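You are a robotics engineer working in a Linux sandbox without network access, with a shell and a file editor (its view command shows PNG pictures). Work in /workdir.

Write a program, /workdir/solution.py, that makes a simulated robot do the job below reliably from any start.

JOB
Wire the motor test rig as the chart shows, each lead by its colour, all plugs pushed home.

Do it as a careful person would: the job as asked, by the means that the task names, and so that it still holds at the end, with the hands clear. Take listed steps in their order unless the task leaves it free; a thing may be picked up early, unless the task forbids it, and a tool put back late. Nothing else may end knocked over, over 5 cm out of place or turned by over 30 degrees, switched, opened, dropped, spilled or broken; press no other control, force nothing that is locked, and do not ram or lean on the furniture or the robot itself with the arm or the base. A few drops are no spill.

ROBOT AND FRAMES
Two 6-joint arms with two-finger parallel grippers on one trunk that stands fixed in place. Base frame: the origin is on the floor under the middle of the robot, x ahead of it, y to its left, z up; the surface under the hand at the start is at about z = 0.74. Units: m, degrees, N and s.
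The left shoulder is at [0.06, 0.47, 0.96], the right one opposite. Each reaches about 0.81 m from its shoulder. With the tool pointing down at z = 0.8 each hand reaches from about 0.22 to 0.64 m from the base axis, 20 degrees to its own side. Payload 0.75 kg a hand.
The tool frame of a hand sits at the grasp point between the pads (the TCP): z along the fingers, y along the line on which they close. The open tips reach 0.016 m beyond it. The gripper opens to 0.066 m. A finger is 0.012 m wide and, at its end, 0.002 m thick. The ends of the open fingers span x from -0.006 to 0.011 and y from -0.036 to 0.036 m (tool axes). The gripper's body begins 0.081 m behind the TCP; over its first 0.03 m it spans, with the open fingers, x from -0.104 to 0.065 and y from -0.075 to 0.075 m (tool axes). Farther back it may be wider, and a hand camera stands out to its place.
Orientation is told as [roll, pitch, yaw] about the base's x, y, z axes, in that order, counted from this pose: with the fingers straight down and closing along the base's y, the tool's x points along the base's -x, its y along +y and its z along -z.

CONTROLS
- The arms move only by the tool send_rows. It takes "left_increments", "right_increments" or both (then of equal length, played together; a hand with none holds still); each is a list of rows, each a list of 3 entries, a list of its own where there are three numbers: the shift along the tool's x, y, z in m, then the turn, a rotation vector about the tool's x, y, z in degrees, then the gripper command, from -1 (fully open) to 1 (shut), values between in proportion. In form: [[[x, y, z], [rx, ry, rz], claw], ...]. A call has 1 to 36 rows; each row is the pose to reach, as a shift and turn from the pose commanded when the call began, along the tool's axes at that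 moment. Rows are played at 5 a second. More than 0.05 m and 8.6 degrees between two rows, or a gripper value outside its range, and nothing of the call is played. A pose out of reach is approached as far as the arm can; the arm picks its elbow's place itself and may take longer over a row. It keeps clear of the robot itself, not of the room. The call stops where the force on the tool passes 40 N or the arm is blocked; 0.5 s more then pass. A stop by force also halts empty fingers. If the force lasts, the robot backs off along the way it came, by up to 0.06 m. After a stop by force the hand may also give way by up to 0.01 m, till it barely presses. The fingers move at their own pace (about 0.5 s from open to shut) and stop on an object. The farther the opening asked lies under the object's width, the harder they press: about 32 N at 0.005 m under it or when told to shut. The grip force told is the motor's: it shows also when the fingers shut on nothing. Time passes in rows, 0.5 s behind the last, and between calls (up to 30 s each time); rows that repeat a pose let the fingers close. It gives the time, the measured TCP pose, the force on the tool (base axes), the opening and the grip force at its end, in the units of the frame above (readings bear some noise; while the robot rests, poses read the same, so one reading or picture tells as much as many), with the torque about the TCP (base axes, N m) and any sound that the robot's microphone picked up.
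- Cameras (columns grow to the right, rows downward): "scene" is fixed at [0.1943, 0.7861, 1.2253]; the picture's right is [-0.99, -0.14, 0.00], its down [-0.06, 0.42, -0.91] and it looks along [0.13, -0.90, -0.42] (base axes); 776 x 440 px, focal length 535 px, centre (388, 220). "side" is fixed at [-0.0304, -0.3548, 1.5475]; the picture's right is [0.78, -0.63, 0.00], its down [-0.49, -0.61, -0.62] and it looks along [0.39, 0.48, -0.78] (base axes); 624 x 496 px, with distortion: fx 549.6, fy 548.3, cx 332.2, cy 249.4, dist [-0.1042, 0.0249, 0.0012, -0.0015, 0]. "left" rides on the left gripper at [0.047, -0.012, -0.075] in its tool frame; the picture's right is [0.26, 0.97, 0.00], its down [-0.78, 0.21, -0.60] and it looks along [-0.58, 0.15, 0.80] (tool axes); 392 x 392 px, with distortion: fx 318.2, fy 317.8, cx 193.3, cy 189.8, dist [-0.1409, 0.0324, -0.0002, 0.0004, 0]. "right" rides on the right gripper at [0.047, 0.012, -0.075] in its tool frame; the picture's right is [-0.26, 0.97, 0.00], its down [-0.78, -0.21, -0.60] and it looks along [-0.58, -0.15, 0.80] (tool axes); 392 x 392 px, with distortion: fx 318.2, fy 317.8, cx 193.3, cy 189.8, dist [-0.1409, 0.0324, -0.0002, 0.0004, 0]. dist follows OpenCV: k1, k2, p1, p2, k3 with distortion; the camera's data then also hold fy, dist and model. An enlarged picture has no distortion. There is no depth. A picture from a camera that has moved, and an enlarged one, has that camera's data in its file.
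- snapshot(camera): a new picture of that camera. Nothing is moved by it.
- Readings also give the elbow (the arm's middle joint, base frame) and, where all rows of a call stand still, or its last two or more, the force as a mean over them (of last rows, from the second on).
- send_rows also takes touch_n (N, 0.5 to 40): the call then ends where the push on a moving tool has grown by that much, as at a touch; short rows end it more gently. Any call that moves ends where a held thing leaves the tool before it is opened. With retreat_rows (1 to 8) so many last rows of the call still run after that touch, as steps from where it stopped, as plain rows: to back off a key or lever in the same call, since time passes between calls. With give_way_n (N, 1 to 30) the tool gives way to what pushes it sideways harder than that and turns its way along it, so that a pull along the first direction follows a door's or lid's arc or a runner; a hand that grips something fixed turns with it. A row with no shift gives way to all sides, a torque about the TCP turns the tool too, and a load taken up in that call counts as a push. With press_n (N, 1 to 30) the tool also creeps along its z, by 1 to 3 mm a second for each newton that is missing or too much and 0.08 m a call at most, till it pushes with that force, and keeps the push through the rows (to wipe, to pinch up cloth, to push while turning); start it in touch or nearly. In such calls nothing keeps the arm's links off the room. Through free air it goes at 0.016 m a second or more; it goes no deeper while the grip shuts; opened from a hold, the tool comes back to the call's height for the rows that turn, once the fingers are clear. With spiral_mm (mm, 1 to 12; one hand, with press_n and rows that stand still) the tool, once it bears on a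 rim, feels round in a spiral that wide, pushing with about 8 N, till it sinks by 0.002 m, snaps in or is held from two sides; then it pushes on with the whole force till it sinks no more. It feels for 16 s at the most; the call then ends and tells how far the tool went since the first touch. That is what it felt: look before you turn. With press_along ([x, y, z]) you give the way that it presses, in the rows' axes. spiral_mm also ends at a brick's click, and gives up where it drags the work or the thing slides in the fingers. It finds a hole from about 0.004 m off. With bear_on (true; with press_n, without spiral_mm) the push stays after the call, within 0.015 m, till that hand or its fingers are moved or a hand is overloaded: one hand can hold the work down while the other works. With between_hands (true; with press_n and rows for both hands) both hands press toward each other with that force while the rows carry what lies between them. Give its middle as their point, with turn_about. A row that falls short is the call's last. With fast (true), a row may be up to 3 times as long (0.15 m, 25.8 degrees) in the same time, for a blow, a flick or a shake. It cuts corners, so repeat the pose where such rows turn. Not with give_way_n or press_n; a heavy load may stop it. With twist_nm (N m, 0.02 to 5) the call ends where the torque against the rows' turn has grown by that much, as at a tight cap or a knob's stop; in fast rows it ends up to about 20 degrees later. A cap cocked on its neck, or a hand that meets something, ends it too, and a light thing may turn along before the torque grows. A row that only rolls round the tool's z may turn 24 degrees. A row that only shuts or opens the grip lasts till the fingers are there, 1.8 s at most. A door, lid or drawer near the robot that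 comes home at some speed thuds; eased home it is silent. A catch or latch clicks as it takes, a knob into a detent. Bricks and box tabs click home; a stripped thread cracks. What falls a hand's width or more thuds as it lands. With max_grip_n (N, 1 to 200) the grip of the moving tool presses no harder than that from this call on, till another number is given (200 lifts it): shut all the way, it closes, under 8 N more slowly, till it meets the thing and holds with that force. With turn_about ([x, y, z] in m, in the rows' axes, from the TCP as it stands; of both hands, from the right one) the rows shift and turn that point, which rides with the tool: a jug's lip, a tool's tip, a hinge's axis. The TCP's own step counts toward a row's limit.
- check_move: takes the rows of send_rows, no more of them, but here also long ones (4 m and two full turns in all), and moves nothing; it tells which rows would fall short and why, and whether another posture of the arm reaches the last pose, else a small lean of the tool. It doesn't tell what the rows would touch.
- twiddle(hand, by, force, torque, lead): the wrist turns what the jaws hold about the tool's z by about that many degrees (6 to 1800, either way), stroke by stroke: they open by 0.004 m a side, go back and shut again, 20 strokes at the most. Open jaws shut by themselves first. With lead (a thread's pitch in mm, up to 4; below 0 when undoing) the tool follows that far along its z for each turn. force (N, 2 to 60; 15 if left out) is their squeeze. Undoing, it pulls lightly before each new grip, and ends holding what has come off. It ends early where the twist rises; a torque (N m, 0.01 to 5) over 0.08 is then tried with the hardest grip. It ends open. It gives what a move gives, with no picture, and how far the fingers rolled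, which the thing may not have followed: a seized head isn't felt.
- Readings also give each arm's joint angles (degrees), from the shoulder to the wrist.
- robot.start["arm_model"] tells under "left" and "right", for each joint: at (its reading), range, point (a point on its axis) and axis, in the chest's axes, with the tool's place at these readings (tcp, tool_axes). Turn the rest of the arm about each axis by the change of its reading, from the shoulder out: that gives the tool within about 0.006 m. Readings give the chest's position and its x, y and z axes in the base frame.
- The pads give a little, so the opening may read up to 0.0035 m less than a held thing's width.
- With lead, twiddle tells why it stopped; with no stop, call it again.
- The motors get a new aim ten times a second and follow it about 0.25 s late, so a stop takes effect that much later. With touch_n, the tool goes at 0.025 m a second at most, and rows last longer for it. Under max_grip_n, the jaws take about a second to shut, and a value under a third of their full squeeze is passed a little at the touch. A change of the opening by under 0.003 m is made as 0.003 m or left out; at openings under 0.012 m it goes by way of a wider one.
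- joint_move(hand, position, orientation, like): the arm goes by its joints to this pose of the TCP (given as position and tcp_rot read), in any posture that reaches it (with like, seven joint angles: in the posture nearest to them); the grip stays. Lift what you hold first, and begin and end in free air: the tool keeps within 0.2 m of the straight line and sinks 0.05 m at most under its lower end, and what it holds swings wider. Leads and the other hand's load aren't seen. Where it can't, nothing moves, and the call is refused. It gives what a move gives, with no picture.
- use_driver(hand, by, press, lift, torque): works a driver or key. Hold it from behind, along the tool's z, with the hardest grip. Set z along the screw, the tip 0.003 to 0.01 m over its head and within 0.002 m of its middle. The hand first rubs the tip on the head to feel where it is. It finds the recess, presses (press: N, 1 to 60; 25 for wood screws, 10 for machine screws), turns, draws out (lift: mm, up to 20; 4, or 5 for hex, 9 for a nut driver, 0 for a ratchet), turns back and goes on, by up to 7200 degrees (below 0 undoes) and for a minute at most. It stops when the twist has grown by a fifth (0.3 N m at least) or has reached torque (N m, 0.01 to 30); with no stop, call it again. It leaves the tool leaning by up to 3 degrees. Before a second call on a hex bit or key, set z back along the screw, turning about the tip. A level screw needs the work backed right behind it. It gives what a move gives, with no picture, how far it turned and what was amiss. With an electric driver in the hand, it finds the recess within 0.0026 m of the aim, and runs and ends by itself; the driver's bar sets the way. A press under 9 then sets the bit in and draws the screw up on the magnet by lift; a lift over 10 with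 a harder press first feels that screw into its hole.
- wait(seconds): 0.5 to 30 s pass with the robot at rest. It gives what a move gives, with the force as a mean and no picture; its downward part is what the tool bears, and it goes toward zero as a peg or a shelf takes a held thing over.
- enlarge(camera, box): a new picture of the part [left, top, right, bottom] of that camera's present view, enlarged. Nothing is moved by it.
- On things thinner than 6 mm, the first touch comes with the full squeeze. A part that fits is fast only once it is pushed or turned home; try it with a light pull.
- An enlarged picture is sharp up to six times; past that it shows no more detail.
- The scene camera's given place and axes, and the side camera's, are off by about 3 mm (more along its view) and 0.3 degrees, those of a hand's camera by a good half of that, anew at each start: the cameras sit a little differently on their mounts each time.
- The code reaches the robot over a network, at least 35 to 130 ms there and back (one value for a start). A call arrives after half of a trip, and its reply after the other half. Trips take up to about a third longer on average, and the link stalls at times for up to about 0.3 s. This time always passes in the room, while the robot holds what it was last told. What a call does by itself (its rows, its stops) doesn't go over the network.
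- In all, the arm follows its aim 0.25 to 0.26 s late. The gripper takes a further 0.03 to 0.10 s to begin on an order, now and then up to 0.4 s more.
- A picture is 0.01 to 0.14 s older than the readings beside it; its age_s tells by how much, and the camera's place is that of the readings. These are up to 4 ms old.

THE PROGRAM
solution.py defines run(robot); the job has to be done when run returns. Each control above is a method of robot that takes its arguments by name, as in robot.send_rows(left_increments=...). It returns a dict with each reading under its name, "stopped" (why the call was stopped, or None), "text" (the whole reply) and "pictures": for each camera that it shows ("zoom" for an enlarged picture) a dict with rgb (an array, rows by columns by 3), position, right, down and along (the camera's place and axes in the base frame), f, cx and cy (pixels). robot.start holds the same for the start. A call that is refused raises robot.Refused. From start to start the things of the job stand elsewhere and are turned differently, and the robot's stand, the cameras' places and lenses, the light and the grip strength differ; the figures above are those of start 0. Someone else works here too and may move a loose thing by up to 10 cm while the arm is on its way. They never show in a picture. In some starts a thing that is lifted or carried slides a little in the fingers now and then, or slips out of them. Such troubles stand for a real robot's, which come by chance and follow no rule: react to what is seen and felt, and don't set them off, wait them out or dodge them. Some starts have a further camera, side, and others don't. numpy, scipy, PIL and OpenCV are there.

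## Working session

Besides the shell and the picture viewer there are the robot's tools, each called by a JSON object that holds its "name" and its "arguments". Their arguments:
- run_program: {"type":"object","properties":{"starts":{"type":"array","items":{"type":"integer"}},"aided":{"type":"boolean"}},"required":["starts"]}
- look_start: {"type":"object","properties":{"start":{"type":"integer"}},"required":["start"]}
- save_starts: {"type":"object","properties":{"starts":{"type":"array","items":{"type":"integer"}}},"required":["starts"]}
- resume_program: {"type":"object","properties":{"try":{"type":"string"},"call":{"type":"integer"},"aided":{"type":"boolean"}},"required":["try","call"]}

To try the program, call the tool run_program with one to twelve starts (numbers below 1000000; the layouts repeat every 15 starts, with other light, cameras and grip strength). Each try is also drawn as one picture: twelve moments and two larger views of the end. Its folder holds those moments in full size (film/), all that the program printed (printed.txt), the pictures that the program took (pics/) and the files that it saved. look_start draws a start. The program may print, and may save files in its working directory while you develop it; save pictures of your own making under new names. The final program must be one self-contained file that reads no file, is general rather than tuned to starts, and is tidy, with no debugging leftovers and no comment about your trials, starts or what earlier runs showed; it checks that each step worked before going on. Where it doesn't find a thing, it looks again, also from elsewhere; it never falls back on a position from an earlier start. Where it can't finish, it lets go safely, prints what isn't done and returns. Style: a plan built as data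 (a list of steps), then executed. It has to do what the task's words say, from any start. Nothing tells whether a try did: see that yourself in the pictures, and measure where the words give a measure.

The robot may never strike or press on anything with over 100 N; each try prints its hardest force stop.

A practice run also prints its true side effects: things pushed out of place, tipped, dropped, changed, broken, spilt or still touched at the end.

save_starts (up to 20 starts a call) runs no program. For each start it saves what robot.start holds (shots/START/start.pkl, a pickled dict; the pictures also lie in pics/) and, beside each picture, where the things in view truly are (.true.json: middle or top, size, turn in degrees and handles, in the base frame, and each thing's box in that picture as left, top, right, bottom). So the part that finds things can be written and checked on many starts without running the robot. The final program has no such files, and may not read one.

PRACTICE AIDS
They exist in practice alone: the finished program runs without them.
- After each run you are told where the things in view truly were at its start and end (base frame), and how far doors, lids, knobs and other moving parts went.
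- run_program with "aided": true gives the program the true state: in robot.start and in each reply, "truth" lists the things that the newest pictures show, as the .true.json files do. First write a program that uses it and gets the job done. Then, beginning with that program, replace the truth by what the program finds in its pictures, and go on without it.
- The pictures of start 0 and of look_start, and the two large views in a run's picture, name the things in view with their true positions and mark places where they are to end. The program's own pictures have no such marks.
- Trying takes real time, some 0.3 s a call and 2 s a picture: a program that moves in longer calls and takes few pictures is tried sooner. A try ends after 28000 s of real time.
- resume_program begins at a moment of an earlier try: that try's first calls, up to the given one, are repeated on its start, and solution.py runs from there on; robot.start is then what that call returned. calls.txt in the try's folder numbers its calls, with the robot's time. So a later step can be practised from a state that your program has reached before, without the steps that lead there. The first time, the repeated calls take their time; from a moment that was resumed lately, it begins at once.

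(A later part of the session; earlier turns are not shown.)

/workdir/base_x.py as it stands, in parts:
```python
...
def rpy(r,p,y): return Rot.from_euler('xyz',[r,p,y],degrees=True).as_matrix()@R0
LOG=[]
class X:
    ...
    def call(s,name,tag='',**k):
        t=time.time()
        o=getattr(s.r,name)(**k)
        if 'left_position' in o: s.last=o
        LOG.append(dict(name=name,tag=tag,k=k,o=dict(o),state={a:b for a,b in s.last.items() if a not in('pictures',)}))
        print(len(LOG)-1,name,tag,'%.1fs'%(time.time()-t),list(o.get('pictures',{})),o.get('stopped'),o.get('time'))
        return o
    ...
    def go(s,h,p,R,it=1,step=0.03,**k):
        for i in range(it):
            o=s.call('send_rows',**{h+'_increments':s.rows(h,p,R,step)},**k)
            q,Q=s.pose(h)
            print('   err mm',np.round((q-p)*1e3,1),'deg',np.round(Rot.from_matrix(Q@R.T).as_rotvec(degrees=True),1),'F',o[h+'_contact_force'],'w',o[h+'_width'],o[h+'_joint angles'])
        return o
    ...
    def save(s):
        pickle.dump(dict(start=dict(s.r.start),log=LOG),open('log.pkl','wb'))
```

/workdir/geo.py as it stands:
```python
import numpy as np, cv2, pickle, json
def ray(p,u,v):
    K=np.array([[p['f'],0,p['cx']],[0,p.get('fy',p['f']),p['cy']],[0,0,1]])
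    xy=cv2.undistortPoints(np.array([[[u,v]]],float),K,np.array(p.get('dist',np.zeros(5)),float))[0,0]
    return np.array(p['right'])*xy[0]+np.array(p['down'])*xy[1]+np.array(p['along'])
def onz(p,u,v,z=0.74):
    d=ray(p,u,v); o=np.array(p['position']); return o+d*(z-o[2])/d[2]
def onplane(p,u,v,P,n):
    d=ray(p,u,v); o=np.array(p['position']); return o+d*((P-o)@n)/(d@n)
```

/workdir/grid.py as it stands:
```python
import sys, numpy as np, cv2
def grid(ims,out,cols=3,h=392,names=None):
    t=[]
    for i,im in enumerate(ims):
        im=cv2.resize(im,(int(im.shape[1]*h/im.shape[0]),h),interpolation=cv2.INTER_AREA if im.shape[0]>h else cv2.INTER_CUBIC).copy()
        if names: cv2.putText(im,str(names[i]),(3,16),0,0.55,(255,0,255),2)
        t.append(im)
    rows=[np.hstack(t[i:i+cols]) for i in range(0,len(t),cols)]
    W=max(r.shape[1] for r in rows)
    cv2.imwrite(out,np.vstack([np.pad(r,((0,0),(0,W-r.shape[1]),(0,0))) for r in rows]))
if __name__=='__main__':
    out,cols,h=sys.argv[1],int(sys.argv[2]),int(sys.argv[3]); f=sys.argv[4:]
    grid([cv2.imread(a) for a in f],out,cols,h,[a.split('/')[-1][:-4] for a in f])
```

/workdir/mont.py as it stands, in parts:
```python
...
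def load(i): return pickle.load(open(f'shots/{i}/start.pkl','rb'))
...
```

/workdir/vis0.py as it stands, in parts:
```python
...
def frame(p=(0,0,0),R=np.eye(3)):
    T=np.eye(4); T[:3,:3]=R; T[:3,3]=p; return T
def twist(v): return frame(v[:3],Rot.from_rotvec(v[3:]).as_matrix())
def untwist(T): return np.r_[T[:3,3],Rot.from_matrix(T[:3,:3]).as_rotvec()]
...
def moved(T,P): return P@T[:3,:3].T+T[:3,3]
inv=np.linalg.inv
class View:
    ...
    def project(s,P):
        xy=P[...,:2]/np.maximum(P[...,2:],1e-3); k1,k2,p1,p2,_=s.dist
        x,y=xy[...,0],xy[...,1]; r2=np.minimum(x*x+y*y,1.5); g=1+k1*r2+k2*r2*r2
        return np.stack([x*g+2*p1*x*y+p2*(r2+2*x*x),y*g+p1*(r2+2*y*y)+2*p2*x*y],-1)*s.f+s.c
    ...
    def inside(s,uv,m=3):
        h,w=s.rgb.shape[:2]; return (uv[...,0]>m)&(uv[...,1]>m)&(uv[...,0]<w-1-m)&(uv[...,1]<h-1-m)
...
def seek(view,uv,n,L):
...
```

```bash
cd /workdir; sed -i 's/        print(len(LOG)-1.*$//; s/^            print(.   err mm.*$//; s/^        print(.   w.*$//' base_x.py; cat > t4.py <<'E'
def run(robot):
    x=X(robot)
    rng=np.random.default_rng(2)
    try:
        for h,p in (('left',[0.39,0.2,0.82]),('right',[0.39,-0.06,0.82])):
            x.go(h,p,rpy(0,-30,0))
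            C=np.eye(4)
            def step(d,w,tag):
                nonlocal C
                o=x.call('send_rows',tag=tag,**{h+'_increments':[[list(map(float,d)),list(map(float,w)),-1]]*2})
                T=np.eye(4);T[:3,3]=d;T[:3,:3]=Rot.from_rotvec(w,degrees=True).as_matrix(); C=C@T
                LOG[-1]['C']=C.copy(); LOG[-1]['h']=h
            Q=rpy(0,-30,0)
            for ax in (2,1,0):
                for s in [1]*6+[-1]*12+[1]*6:
                    step(Q.T@np.eye(3)[ax]*0.0025*s,[0,0,0],f'ax{ax}')
            for i in range(3):
                o=x.call('wait',tag='wait',seconds=3); LOG[-1]['C']=C.copy(); LOG[-1]['h']=h
            for i in range(60):
                sc=rng.choice([0.3,1,2])
                step(rng.normal(size=3)*0.004*sc-0.2*C[:3,3],rng.normal(size=3)*0.8*sc-0.2*Rot.from_matrix(C[:3,:3]).as_rotvec(degrees=True),'rnd')
            x.go(h,[0.3,0.4*(1 if h=='left' else -1),0.95],rpy(0,-30,0))
    finally:
        x.save()
E
cat base_x.py t4.py > solution.py
```

```text
(no output)
```

{"name": "run_program", "arguments": {"starts": [2,4], "aided": true}}

```text
start 2: the program ran to its end; ended at 284 s after 274 calls; force stops 0; side effects: none; picture: runs/005_start2/film.png
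truly, at the start (base frame, m): black test lead middle [0.388, 0.095, 0.743]; black banana plug middle [0.486, 0.105, 0.746], turned -99.0 degrees; black banana plug middle [0.478, 0.054, 0.746], turned -99.0 degrees; red test lead middle [0.378, 0.244, 0.743]; red banana plug middle [0.475, 0.263, 0.746], turned -94.0 degrees; red banana plug middle [0.471, 0.211, 0.746], turned -94.0 degrees; yellow test lead middle [0.306, -0.243, 0.743]; yellow banana plug middle [0.383, -0.18, 0.746], turned -66.0 degrees; yellow banana plug middle [0.404, -0.228, 0.746], turned -66.0 degrees; blue test lead middle [0.354, -0.058, 0.743]; blue banana plug middle [0.428, 0.007, 0.746], turned -64.0 degrees; blue banana plug middle [0.451, -0.04, 0.746], turned -64.0 degrees; wiring chart middle [0.716, 0.032, 0.873], turned -87.0 degrees
truly, at the end (base frame, m): black test lead middle [0.388, 0.095, 0.743]; black banana plug middle [0.486, 0.105, 0.746], turned -99.0 degrees; black banana plug middle [0.478, 0.054, 0.746], turned -99.0 degrees; red test lead middle [0.378, 0.244, 0.743]; red banana plug middle [0.475, 0.263, 0.746], turned -94.0 degrees; red banana plug middle [0.471, 0.211, 0.746], turned -94.0 degrees; yellow test lead middle [0.306, -0.243, 0.743]; yellow banana plug middle [0.383, -0.18, 0.746], turned -66.0 degrees; yellow banana plug middle [0.404, -0.228, 0.746], turned -66.0 degrees; blue test lead middle [0.354, -0.058, 0.743]; blue banana plug middle [0.428, 0.007, 0.746], turned -64.0 degrees; blue banana plug middle [0.451, -0.04, 0.746], turned -64.0 degrees; blue resistor block middle [0.412, -0.498, 0.765], turned -90.0 degrees; capacitor block middle [0.412, -0.55, 0.766], turned -90.0 degrees; transistor block middle [0.482, -0.498, 0.766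], turned -90.0 degrees; block holder middle [0.447, -0.55, 0.748], turned -90.0 degrees

start 4: the program ran to its end; ended at 305 s after 274 calls; force stops 0; side effects: none; picture: runs/005_start4/film.png
truly, at the start (base frame, m): black test lead middle [0.253, 0.118, 0.743]; black banana plug middle [0.352, 0.124, 0.746], turned -102.0 degrees; black banana plug middle [0.341, 0.073, 0.746], turned -102.0 degrees; red test lead middle [0.339, 0.166, 0.743]; red banana plug middle [0.437, 0.179, 0.746], turned -98.0 degrees; red banana plug middle [0.43, 0.127, 0.746], turned -98.0 degrees; yellow test lead middle [0.336, -0.23, 0.743]; yellow banana plug middle [0.408, -0.161, 0.746], turned -61.0 degrees; yellow banana plug middle [0.433, -0.207, 0.746], turned -61.0 degrees; blue test lead middle [0.32, 0.009, 0.743]; blue banana plug middle [0.418, -0.003, 0.746], turned -112.0 degrees; blue banana plug middle [0.398, -0.051, 0.746], turned -112.0 degrees; wiring chart middle [0.654, 0.027, 0.873], turned -96.0 degrees; blue resistor block middle [0.362, -0.448, 0.765], turned -90.0 degrees; transistor block middle [0.432, -0.448, 0.766], turned -90.0 degrees
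truly, at the end (base frame, m): black test lead middle [0.253, 0.118, 0.743]; black banana plug middle [0.352, 0.124, 0.746], turned -102.0 degrees; black banana plug middle [0.341, 0.073, 0.746], turned -102.0 degrees; red test lead middle [0.339, 0.166, 0.743]; red banana plug middle [0.437, 0.179, 0.746], turned -98.0 degrees; red banana plug middle [0.43, 0.127, 0.746], turned -98.0 degrees; yellow test lead middle [0.336, -0.23, 0.743]; yellow banana plug middle [0.408, -0.161, 0.746], turned -61.0 degrees; yellow banana plug middle [0.433, -0.207, 0.746], turned -61.0 degrees; blue test lead middle [0.32, 0.009, 0.743]; blue banana plug middle [0.418, -0.003, 0.746], turned -112.0 degrees; blue banana plug middle [0.398, -0.051, 0.746], turned -112.0 degrees; blue resistor block middle [0.362, -0.448, 0.765], turned -90.0 degrees; capacitor block middle [0.362, -0.5, 0.766], turned -90.0 degrees; transistor block middle [0.432, -0.448, 0.766], turned -90.0 degrees; block holder middle [0.397, -0.5, 0.748], turned -90.0 degrees
```

```bash
cd /workdir; python3 -c "import matplotlib; print(matplotlib.__version__)"; cat > fr.py <<'E'
from vis0 import *
from base_x import rpy
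J6=[0,1,3,4,5,6]
def fk(m,q):
    T=frame([0,0,.96]); ax=[]
    for j,a_ in zip(J6,q):
        a,p=np.array(m['axis'][j]),np.array(m['point'][j]); a=a/np.linalg.norm(a)
        ax.append((T[:3,:3]@a,moved(T,p)))
        R=Rot.from_rotvec(a*(a_-np.radians(m['at'][j]))).as_matrix(); T=T@frame(p-R@p,R)
    T=T@frame(m['tcp'],Rot.from_matrix(np.array(m['tool_axes']).T).as_matrix())
    return T,np.array([np.r_[np.cross(a,T[:3,3]-p),a] for a,p in ax]).T
def ik(m,G,q):
    for i in range(8):
        T,J=fk(m,q); q=q+np.linalg.solve(J,np.r_[G[:3,3]-T[:3,3],Rot.from_matrix(G[:3,:3]@T[:3,:3].T).as_rotvec()])
    return q
if __name__=='__main__':
  im=np.full((4*300,6*330,3),255,np.uint8); row=0
  for st in(2,4):
    D=pickle.load(open(f'runs/005_start{st}/log.pkl','rb')); m=D['start']['arm_model']
    for h in('left','right'):
        L=[l for l in D['log'] if l.get('h')==h]
        M=[frame(l['o'][h+'_position'],rpy(*l['o'][h+'_tcp_rot'])) for l in L]
        E=np.mean([untwist(inv(M[0])@T@inv(l['C'])) for T,l in zip(M,L)],0); C0=M[0]@twist(E)
        qm=np.array([ik(m[h],T,np.radians(np.array(l['o'][h+'_joint angles'])[J6])) for T,l in zip(M,L)])
        qc=np.array([ik(m[h],C0@l['C'],q) for q,l in zip(qm,L)])
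        qm,qc=np.degrees(qm),np.degrees(qc)
        print(st,h,np.percentile(qc-qm,[2,98],axis=0).round(2).tolist())
        for j in range(6):
            X=(qc[:,j]-qc[:,j].mean())*45+165+330*j; Y=-(qm[:,j]-qc[:,j].mean())*45+150+300*row
            cv2.line(im,(330*j+15,300*row+300),(330*j+315,300*row),(200,200,200))
            for i in range(1,len(X)): cv2.line(im,(int(X[i-1]),int(Y[i-1])),(int(X[i]),int(Y[i])),(255,0,0) if i<75 else (0,0,255))
        if row==0:
            for i in list(range(0,26))+list(range(70,76)): print(L[i]['tag'],(((C0@L[i]['C'])[:3,3]-C0[:3,3])*1e3).round(1),((M[i][:3,3]-C0[:3,3])*1e3).round(1),L[i]['o'][h+'_mean force'] if h+'_mean force' in L[i]['o'] else L[i]['o'][h+'_contact_force'])
        row+=1
  cv2.imwrite('v/a.png',im)
E
python3 fr.py
```

```text
2 left [[-0.43, -0.7, -0.79, -0.94, -0.31, -0.93], [0.57, 0.71, 0.62, 0.64, 0.35, 1.18]]
ax2 [-0.   0.   2.5] [ 1.  -3.5  5.2] [-0.2, -0.9, -0.5]
ax2 [-0.  0.  5.] [ 0.  -2.2  4.6] [0.8, -1.2, -1.2]
ax2 [-0.   0.   7.5] [-0.7 -1.   4.3] [0.2, -1.6, -1.3]
ax2 [-0.  0. 10.] [-1.1 -0.7  6.2] [2.2, -2.0, -2.3]
ax2 [-0.   0.  12.5] [-1.4 -0.3  8.4] [1.1, -1.5, -2.5]
ax2 [-0.   0.1 15. ] [-1.7  0.3 10.1] [0.9, -1.0, -1.4]
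ax2 [-0.   0.  12.5] [-1.3 -0.1 10.5] [0.3, -1.1, -0.7]
ax2 [-0.  0. 10.] [-0.6 -1.1 11. ] [0.8, 0.1, 0.6]
ax2 [-0.   0.   7.5] [ 0.2 -1.9 11.2] [0.7, 0.1, 0.9]
ax2 [-0.  0.  5.] [ 0.8 -2.3  9.7] [0.4, -0.1, 1.5]
ax2 [-0.   0.   2.5] [ 1.  -2.4  7.2] [0.0, 0.2, 0.9]
ax2 [0. 0. 0.] [ 1.2 -3.   5.1] [0.0, 0.0, 1.6]
ax2 [ 0.  -0.  -2.5] [ 1.3 -2.7  2.1] [0.3, -0.8, 1.4]
ax2 [ 0. -0. -5.] [ 1.6 -3.   0.7] [0.7, 0.4, 1.6]
ax2 [ 0.  -0.  -7.5] [ 1.8 -3.  -1.7] [-0.3, 0.1, 1.4]
ax2 [  0.  -0. -10.] [ 1.9 -3.  -4.5] [1.1, -1.1, 0.2]
ax2 [  0.   -0.  -12.5] [ 1.8 -3.1 -7.3] [0.5, -0.8, 1.6]
ax2 [  0.   -0.1 -15. ] [ 2.2 -3.1 -9.7] [-0.6, 0.0, 1.0]
ax2 [  0.   -0.  -12.5] [  1.7  -2.7 -10.1] [-0.6, -0.4, -0.9]
ax2 [  0.  -0. -10.] [  0.7  -1.9 -10.3] [0.5, -1.0, -0.3]
ax2 [ 0.  -0.  -7.5] [  0.1  -0.4 -10.9] [0.6, -1.3, -2.1]
ax2 [ 0. -0. -5.] [-0.5 -0.2 -9.1] [1.0, -2.1, -1.4]
ax2 [ 0.  -0.  -2.5] [-0.4  0.2 -5.9] [1.1, -2.0, -1.3]
ax2 [0. 0. 0.] [-1.2  0.8 -5. ] [1.0, -1.5, -2.2]
ax1 [-0.   2.5 -0. ] [-0.9  0.3 -3.3] [1.5, -2.6, -1.4]
ax1 [-0.  5. -0.] [-0.7  3.1 -3. ] [1.1, -1.6, -2.2]
ax0 [-2.5 -0.  -0. ] [-5.5 -0.1  0.7] [-1.2, 1.3, -0.3]
ax0 [0. 0. 0.] [-3.3  0.7  1.5] [-1.9, 1.0, 1.1]
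wait [0. 0. 0.] [-2.8  0.4  1.6] [-1.65, 1.42, 0.61]
wait [0. 0. 0.] [-2.4 -0.1  1.6] [-1.56, 1.52, 0.55]
wait [0. 0. 0.] [-2.  -0.3  1.7] [-1.35, 1.11, 0.58]
rnd [-6.2 -3.2 19. ] [-8.5 -5.1 14.8] [1.3, -2.1, -1.5]
2 right [[-0.42, -0.89, -0.82, -0.44, -0.39, -0.69], [0.4, 0.92, 0.73, 0.43, 0.46, 0.58]]
4 left [[-0.5, -0.82, -0.79, -0.86, -0.29, -0.88], [0.52, 0.74, 0.6, 0.66, 0.4, 1.15]]
4 right [[-0.41, -0.87, -0.7, -0.36, -0.44, -0.63], [0.36, 0.83, 0.59, 0.31, 0.3, 0.59]]Traceback (most recent call last):
  File "<string>", line 1, in <module>
    import matplotlib; print(matplotlib.__version__)
    ^^^^^^^^^^^^^^^^^
ModuleNotFoundError: No module named 'matplotlib'
```

View /workdir/v/a.png

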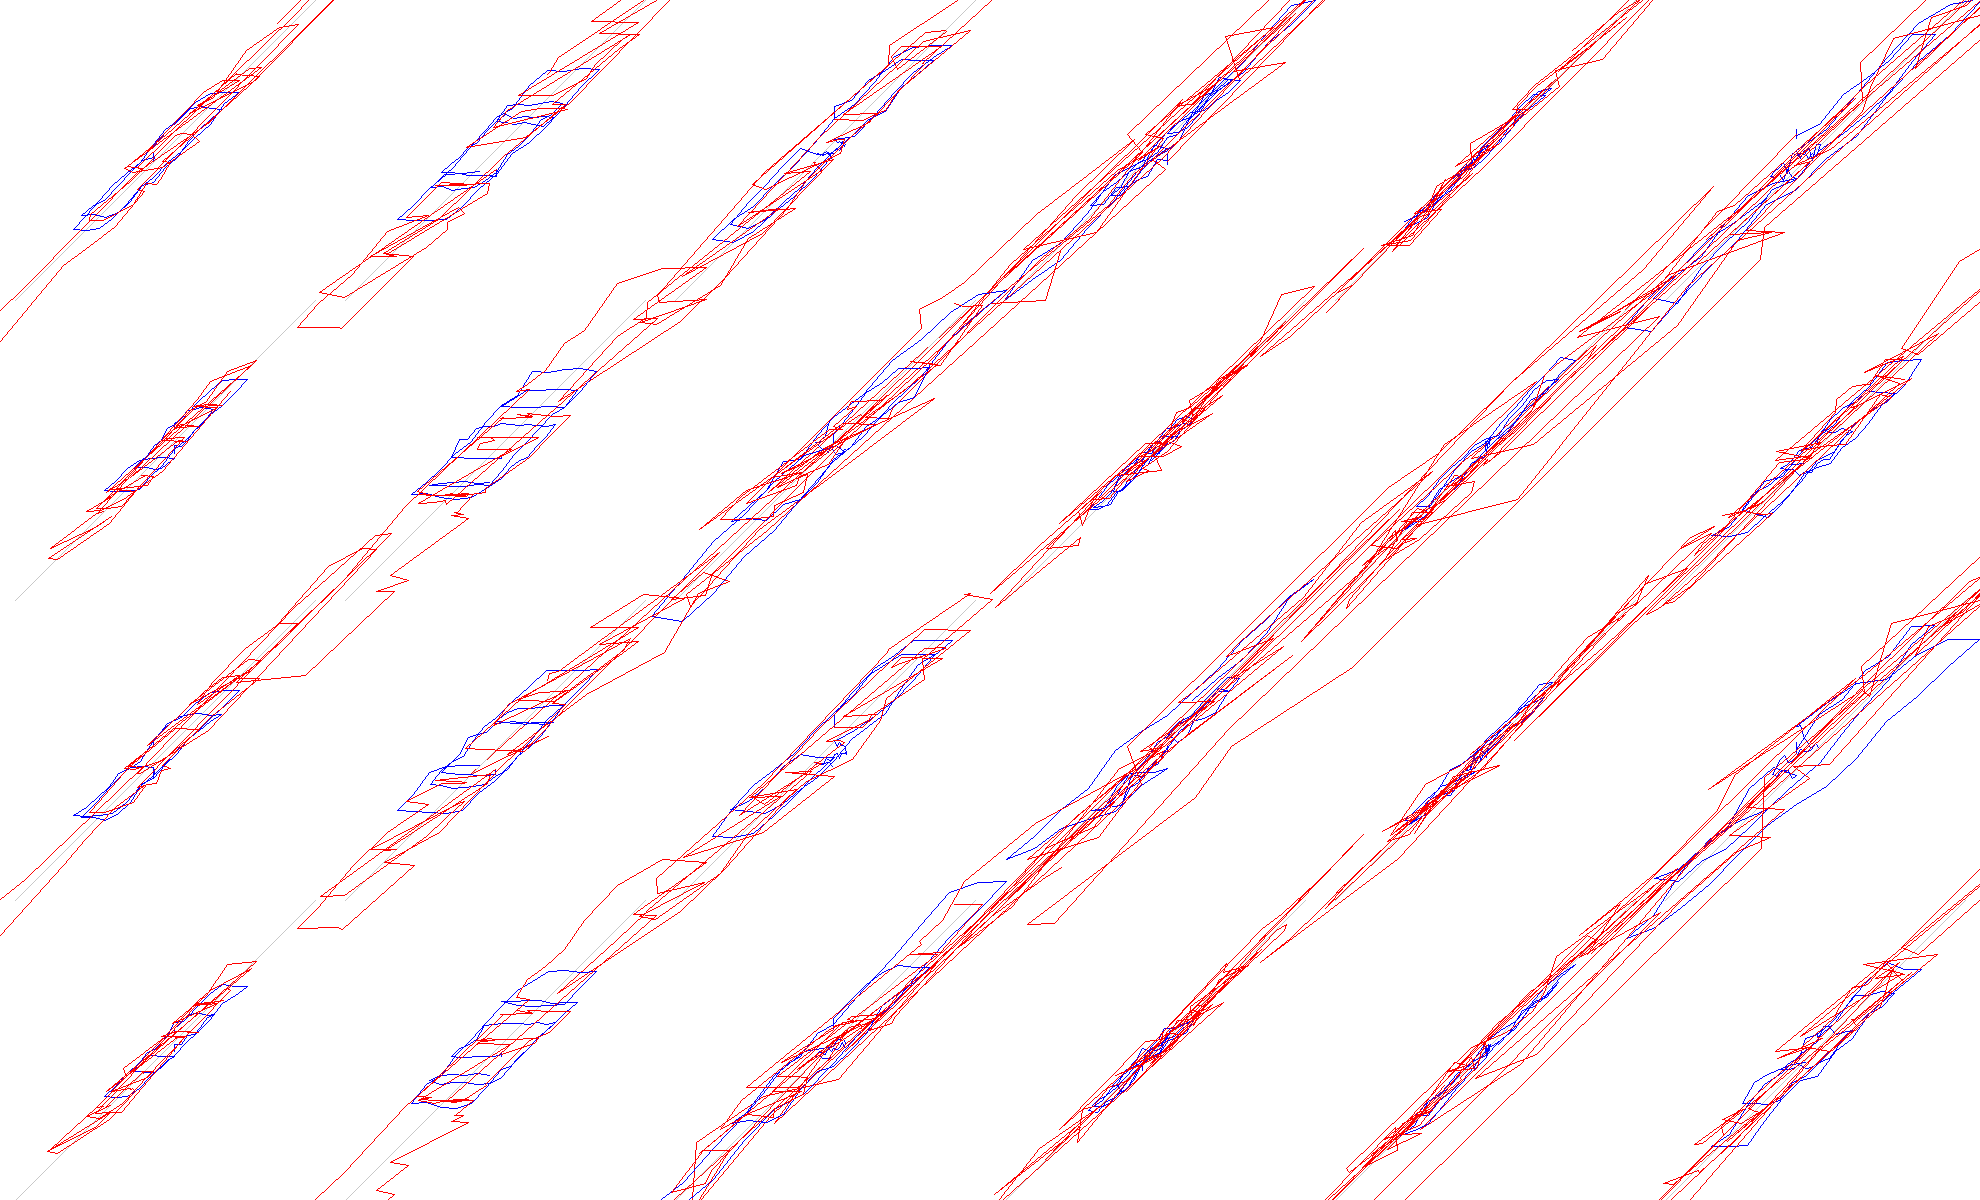

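```bash
cd /workdir; python3 - <<'E'
import cv2,numpy as np
from grid import grid
ims=[]
for f in ['runs/002_start0/pics/007_right.png','runs/003_start0/pics/003_right.png','runs/002_start0/pics/015_right.png']:
    im=cv2.imread(f); im=(255*(im/255.)**0.55).astype(np.uint8); im=cv2.resize(im,None,fx=2,fy=2,interpolation=cv2.INTER_CUBIC)[120:]
    for k in range(0,784,100):
        cv2.line(im,(k,0),(k,8),(0,0,255)); 
    ims.append(im)
cv2.imwrite('v/a.png',np.vstack([np.hstack(ims[:2]),np.hstack([ims[2],ims[2]*0])]))
E
```

```text
(no output)
```

View /workdir/v/a.png

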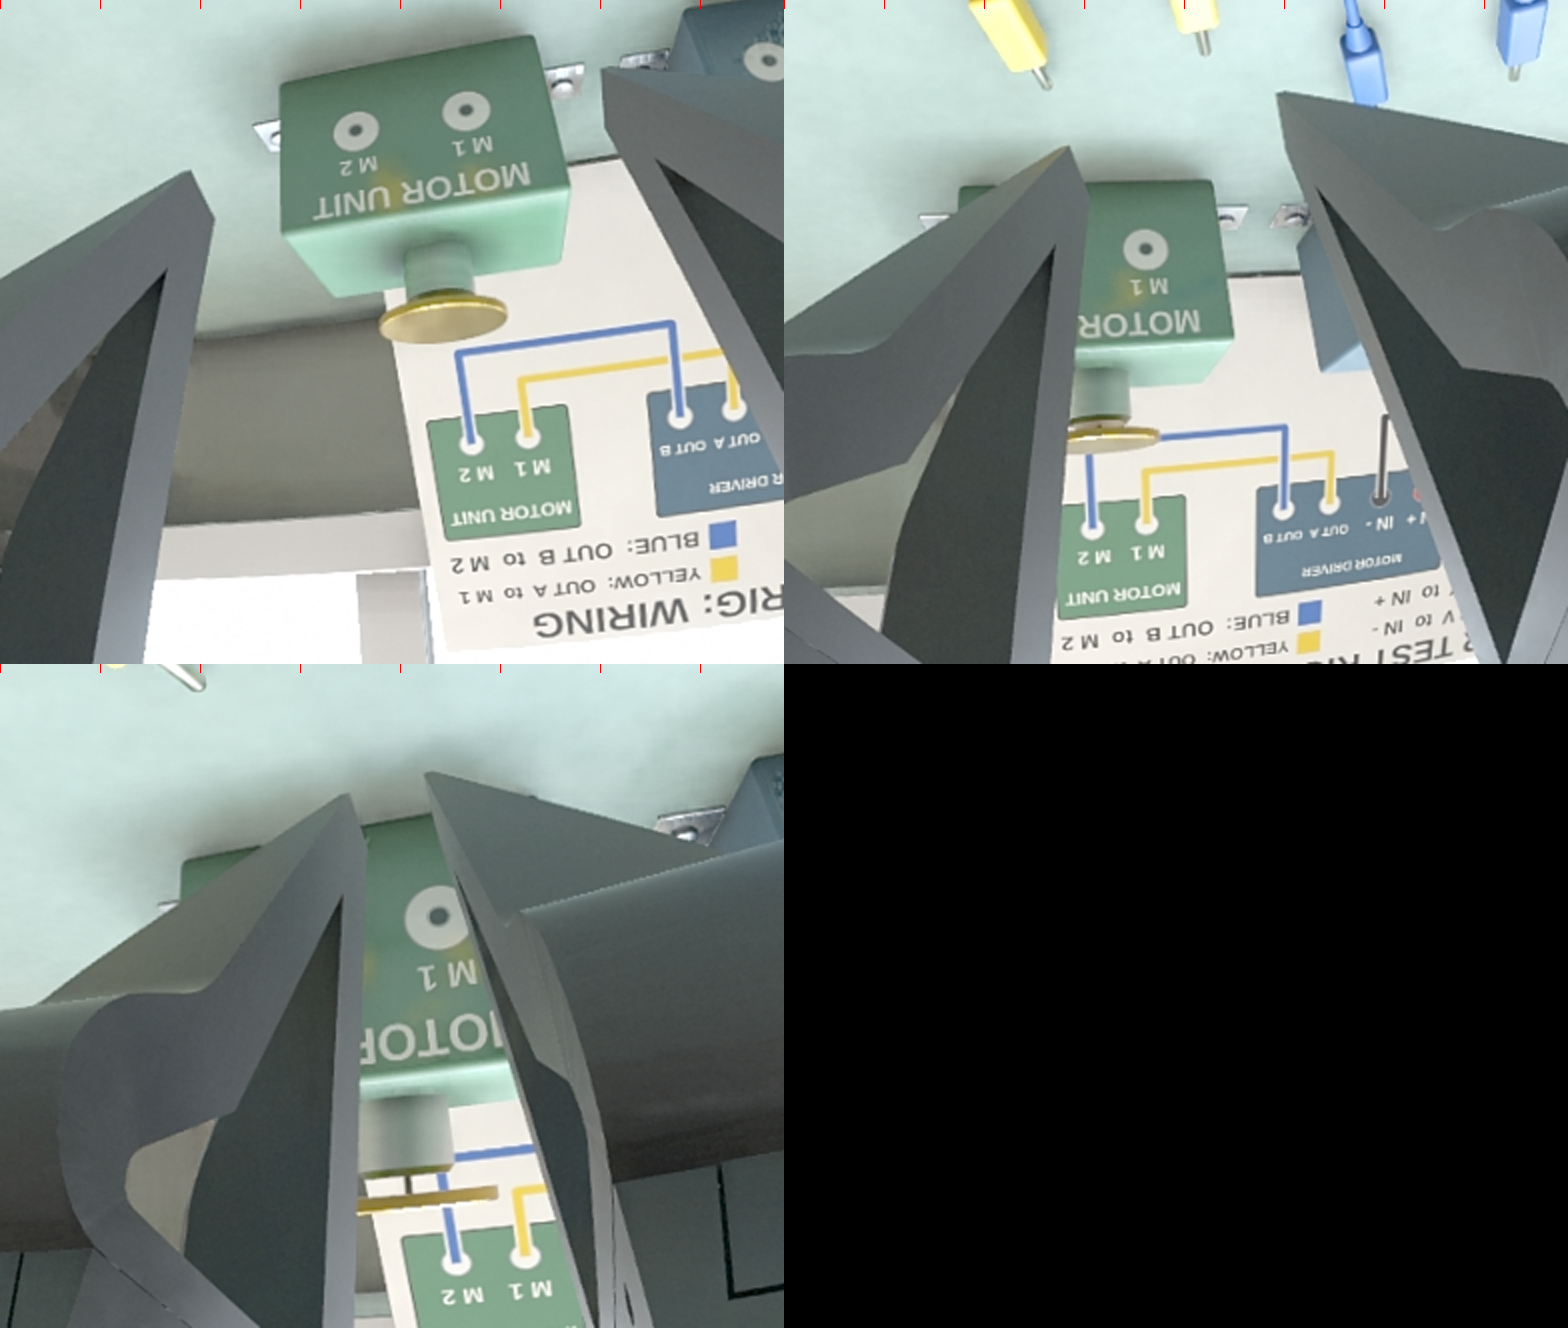

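```bash
cd /workdir; cat > fing.py <<'E'
from vis0 import *
from base_x import rpy
from geo import ray
from grid import grid
D=pickle.load(open('runs/002_start0/log.pkl','rb'))['log']
l=D[6]; pic=l['o']['pictures']['right']; T=frame(l['state']['right_position'],rpy(*l['state']['right_tcp_rot']))
M=inv(T)@View(pic).read
def bp(u,v,y):
    d=inv(T)[:3,:3]@ray(pic,u/2,(v+120)/2); o=M[:3,3]; return o+d*(y-o[1])/d[1]
for u,v,y in [(190,171,-.033),(214,220,-.033),(143,660,-.033),(603,70,.033),(605,127,.033),(784,460,.033)]: print(bp(u,v,y))
MM={}
for h in('left','right'):
    A=[]
    for i in range(20):
        s=pickle.load(open(f'shots/{i}/start.pkl','rb')); A.append(untwist(inv(frame(s[h+'_position'],rpy(*s[h+'_tcp_rot'])))@View(s['pictures'][h]).read))
    print(h,np.mean(A,0),np.std(A,0)); MM[h]=twist(np.mean(A,0))
S=[]
for i in range(20):
    s=pickle.load(open(f'shots/{i}/start.pkl','rb'))
    for h in('left','right'): S.append((h,[(View(s['pictures'][h]),s[h+'_width'])]))
D3=pickle.load(open('runs/003_start0/log.pkl','rb'))['log']
S[1][1].extend([(View(D[13]['o']['pictures']['right']),.0119),(View(D3[2]['o']['pictures']['right']),.0329),(View(D3[5]['o']['pictures']['right']),.0329)])
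# params: tipA x, tipB x, tip z, tip thick, rootA x, rootB x, root thick, gap
p=np.array([.004,-.006,.016,.001,.028,-.018,.016,0,.0])
def finger(p,s,w):
    a,b,z,t,A,B,Tt,g,g2=p
    return np.array([[a,g,z],[b,g,z],[a,g+t,z],[b,g+t,z],[A,g2,-.05],[B,g2,-.05],[A,Tt,-.05],[B,Tt,-.05]])*[1,s,1]+[0,s*w/2,0]
def gath(v,w,T,p,L):
    out=[]
    for s in(-1,1):
        V=finger(p,s,w); C=moved(T,V); C[:,2]=np.maximum(C[:,2],0.004)
        q=(C[:,:2]/C[:,2:]*v.f).astype(np.float32); hh=cv2.convexHull(q,returnPoints=False)[:,0]
        for h,g in zip(hh,np.roll(hh,-1)):
            d=q[g]-q[h]; n=np.array([d[1],-d[0]])/np.linalg.norm(d)
            k=max(3,int(np.linalg.norm(V[h]-V[g])/0.0008)); ww=((np.arange(k)+.5)/k)[:,None]; P=V[h]*(1-ww)+V[g]*ww
            uv=v.project(moved(T,P)); ok=v.inside(uv,L+2)&(P[:,2]>-.025)
            if ok.sum()==0: continue
            nn=np.tile(n,(ok.sum(),1)); dd,ss=seek(v,uv[ok],nn,L); o2=ss>0.02
            out.append((s,h,g,ww[ok][o2],nn[o2],(uv[ok]+nn*dd[:,None])[o2]))
    return out
def res(h,vs,Ms,p,e):
    T=inv(frame(e)@MM[h]); r=[]
    for (v,w),M in zip(vs,Ms):
        F={s:finger(p,s,w) for s in(-1,1)}
        r+=[((v.project(moved(T,F[s][a]*(1-ww)+F[s][b]*ww))-uv)*n).sum(1) for s,a,b,ww,n,uv in M]
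    return np.concatenate(r)
E=np.zeros((len(S),3))
for L in(25,25,18,12,12,8,5,4,3,3):
    H=np.eye(9)/.01**2; rhs=np.zeros(9); keep=[]; rr=[]
    for k,(h,vs) in enumerate(S):
        Ms=[gath(v,w,inv(frame(E[k])@MM[h]),p,L) for v,w in vs]; r=res(h,vs,Ms,p,E[k]); rr.append(r)
        Je=np.stack([(res(h,vs,Ms,p,E[k]+e*1e-6)-r)/1e-6 for e in np.eye(3)],1); Jp=np.stack([(res(h,vs,Ms,p+e*1e-6,E[k])-r)/1e-6 for e in np.eye(9)],1)
        w=1/(1+(r/(L/3))**2)**2/4
        A=Je.T@(Je*w[:,None])+np.eye(3)/.0015**2; C=Jp.T@(Je*w[:,None]); g=Je.T@(w*r)+E[k]/.0015**2
        H+=Jp.T@(Jp*w[:,None])-C@np.linalg.solve(A,C.T); rhs+=Jp.T@(w*r)-C@np.linalg.solve(A,g); keep.append((A,C,g))
    dp=-np.linalg.solve(H,rhs); p=p+dp
    for k,(A,C,g) in enumerate(keep): E[k]-=np.linalg.solve(A,g+C.T@dp)
    print(L,(p*1e3).round(2),np.median(np.abs(np.concatenate(rr))).round(2))
print((E*1e3).std(0),(E*1e3).mean(0)); print((E[:8]*1e3).round(1))
ims=[]
for k in(1,2):
  h,vs=S[k]
  for v,w in vs[:3]:
    im=v.rgb[...,::-1].copy(); T=inv(frame(E[k])@MM[h])
    for s in(-1,1):
        V=finger(p,s,w)
        for a,b in[(0,1),(0,4),(1,5),(2,6),(3,7)]:
            for u in v.project(moved(T,V[a]+(V[b]-V[a])*np.linspace(0,1,40)[:,None])): cv2.circle(im,tuple(np.round(np.clip(u,-99,999)).astype(int)),1,(255,0,255),-1)
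    ims.append(im)
grid(ims,'v/a.png',4,392)
E
python3 fing.py
```

```text
[ 0.0067 -0.033   0.02  ]
[-0.0036 -0.033   0.0199]
[-0.0179 -0.033  -0.0491]
[0.0135 0.033  0.0046]
[0.0044 0.033  0.0061]
[ 0.0004  0.033  -0.0468]
left [ 0.0471 -0.0126 -0.0753 -0.5436 -0.4187  1.2643] [0.0007 0.0006 0.0002 0.0007 0.0009 0.001 ]
right [ 0.0472  0.0124 -0.0747 -0.4486 -0.5826  1.7591] [0.0007 0.0005 0.0002 0.0008 0.0009 0.0011]
25 [  7.13  -2.27  15.21   5.45  25.81 -16.16  24.21  -0.34   0.42] 8.27
25 [  7.84  -1.52  16.17   3.48  21.77 -18.44  33.19  -0.32   2.1 ] 2.01
18 [  8.16  -1.54  16.5    2.52  20.66 -22.05  34.02  -0.26   4.3 ] 0.6
12 [  8.17  -1.7   16.78   2.19  20.69 -24.29  33.43  -0.15   5.65] 0.35
12 [  8.09  -1.83  17.05   2.09  20.76 -25.49  33.29  -0.05   6.35] 0.24
8 [  8.09  -1.83  17.08   2.04  20.78 -25.82  33.2   -0.03   6.53] 0.2
5 [  8.1   -1.81  17.05   2.01  20.8  -25.89  33.13  -0.03   6.57] 0.16
4 [  8.1   -1.8   17.04   2.01  20.82 -25.9   33.09  -0.03   6.58] 0.15
3 [  8.1   -1.8   17.03   2.03  20.84 -25.9   33.03  -0.03   6.59] 0.15
3 [  8.1   -1.8   17.02   2.04  20.85 -25.91  32.99  -0.03   6.59] 0.15
[1.609  1.2114 1.6737] [ 0.      0.2769 -0.0188]
[[-2.1 -2.  -1.4]
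 [ 0.2 -1.7  0.9]
 [-0.3 -1.   0. ]
 [ 0.4  0.2 -2.8]
 [ 1.1  0.6  1.2]
 [-2.2 -2.3  1. ]
 [ 0.4  2.7  1.5]
 [ 1.4 -0.8  1.5]]
```

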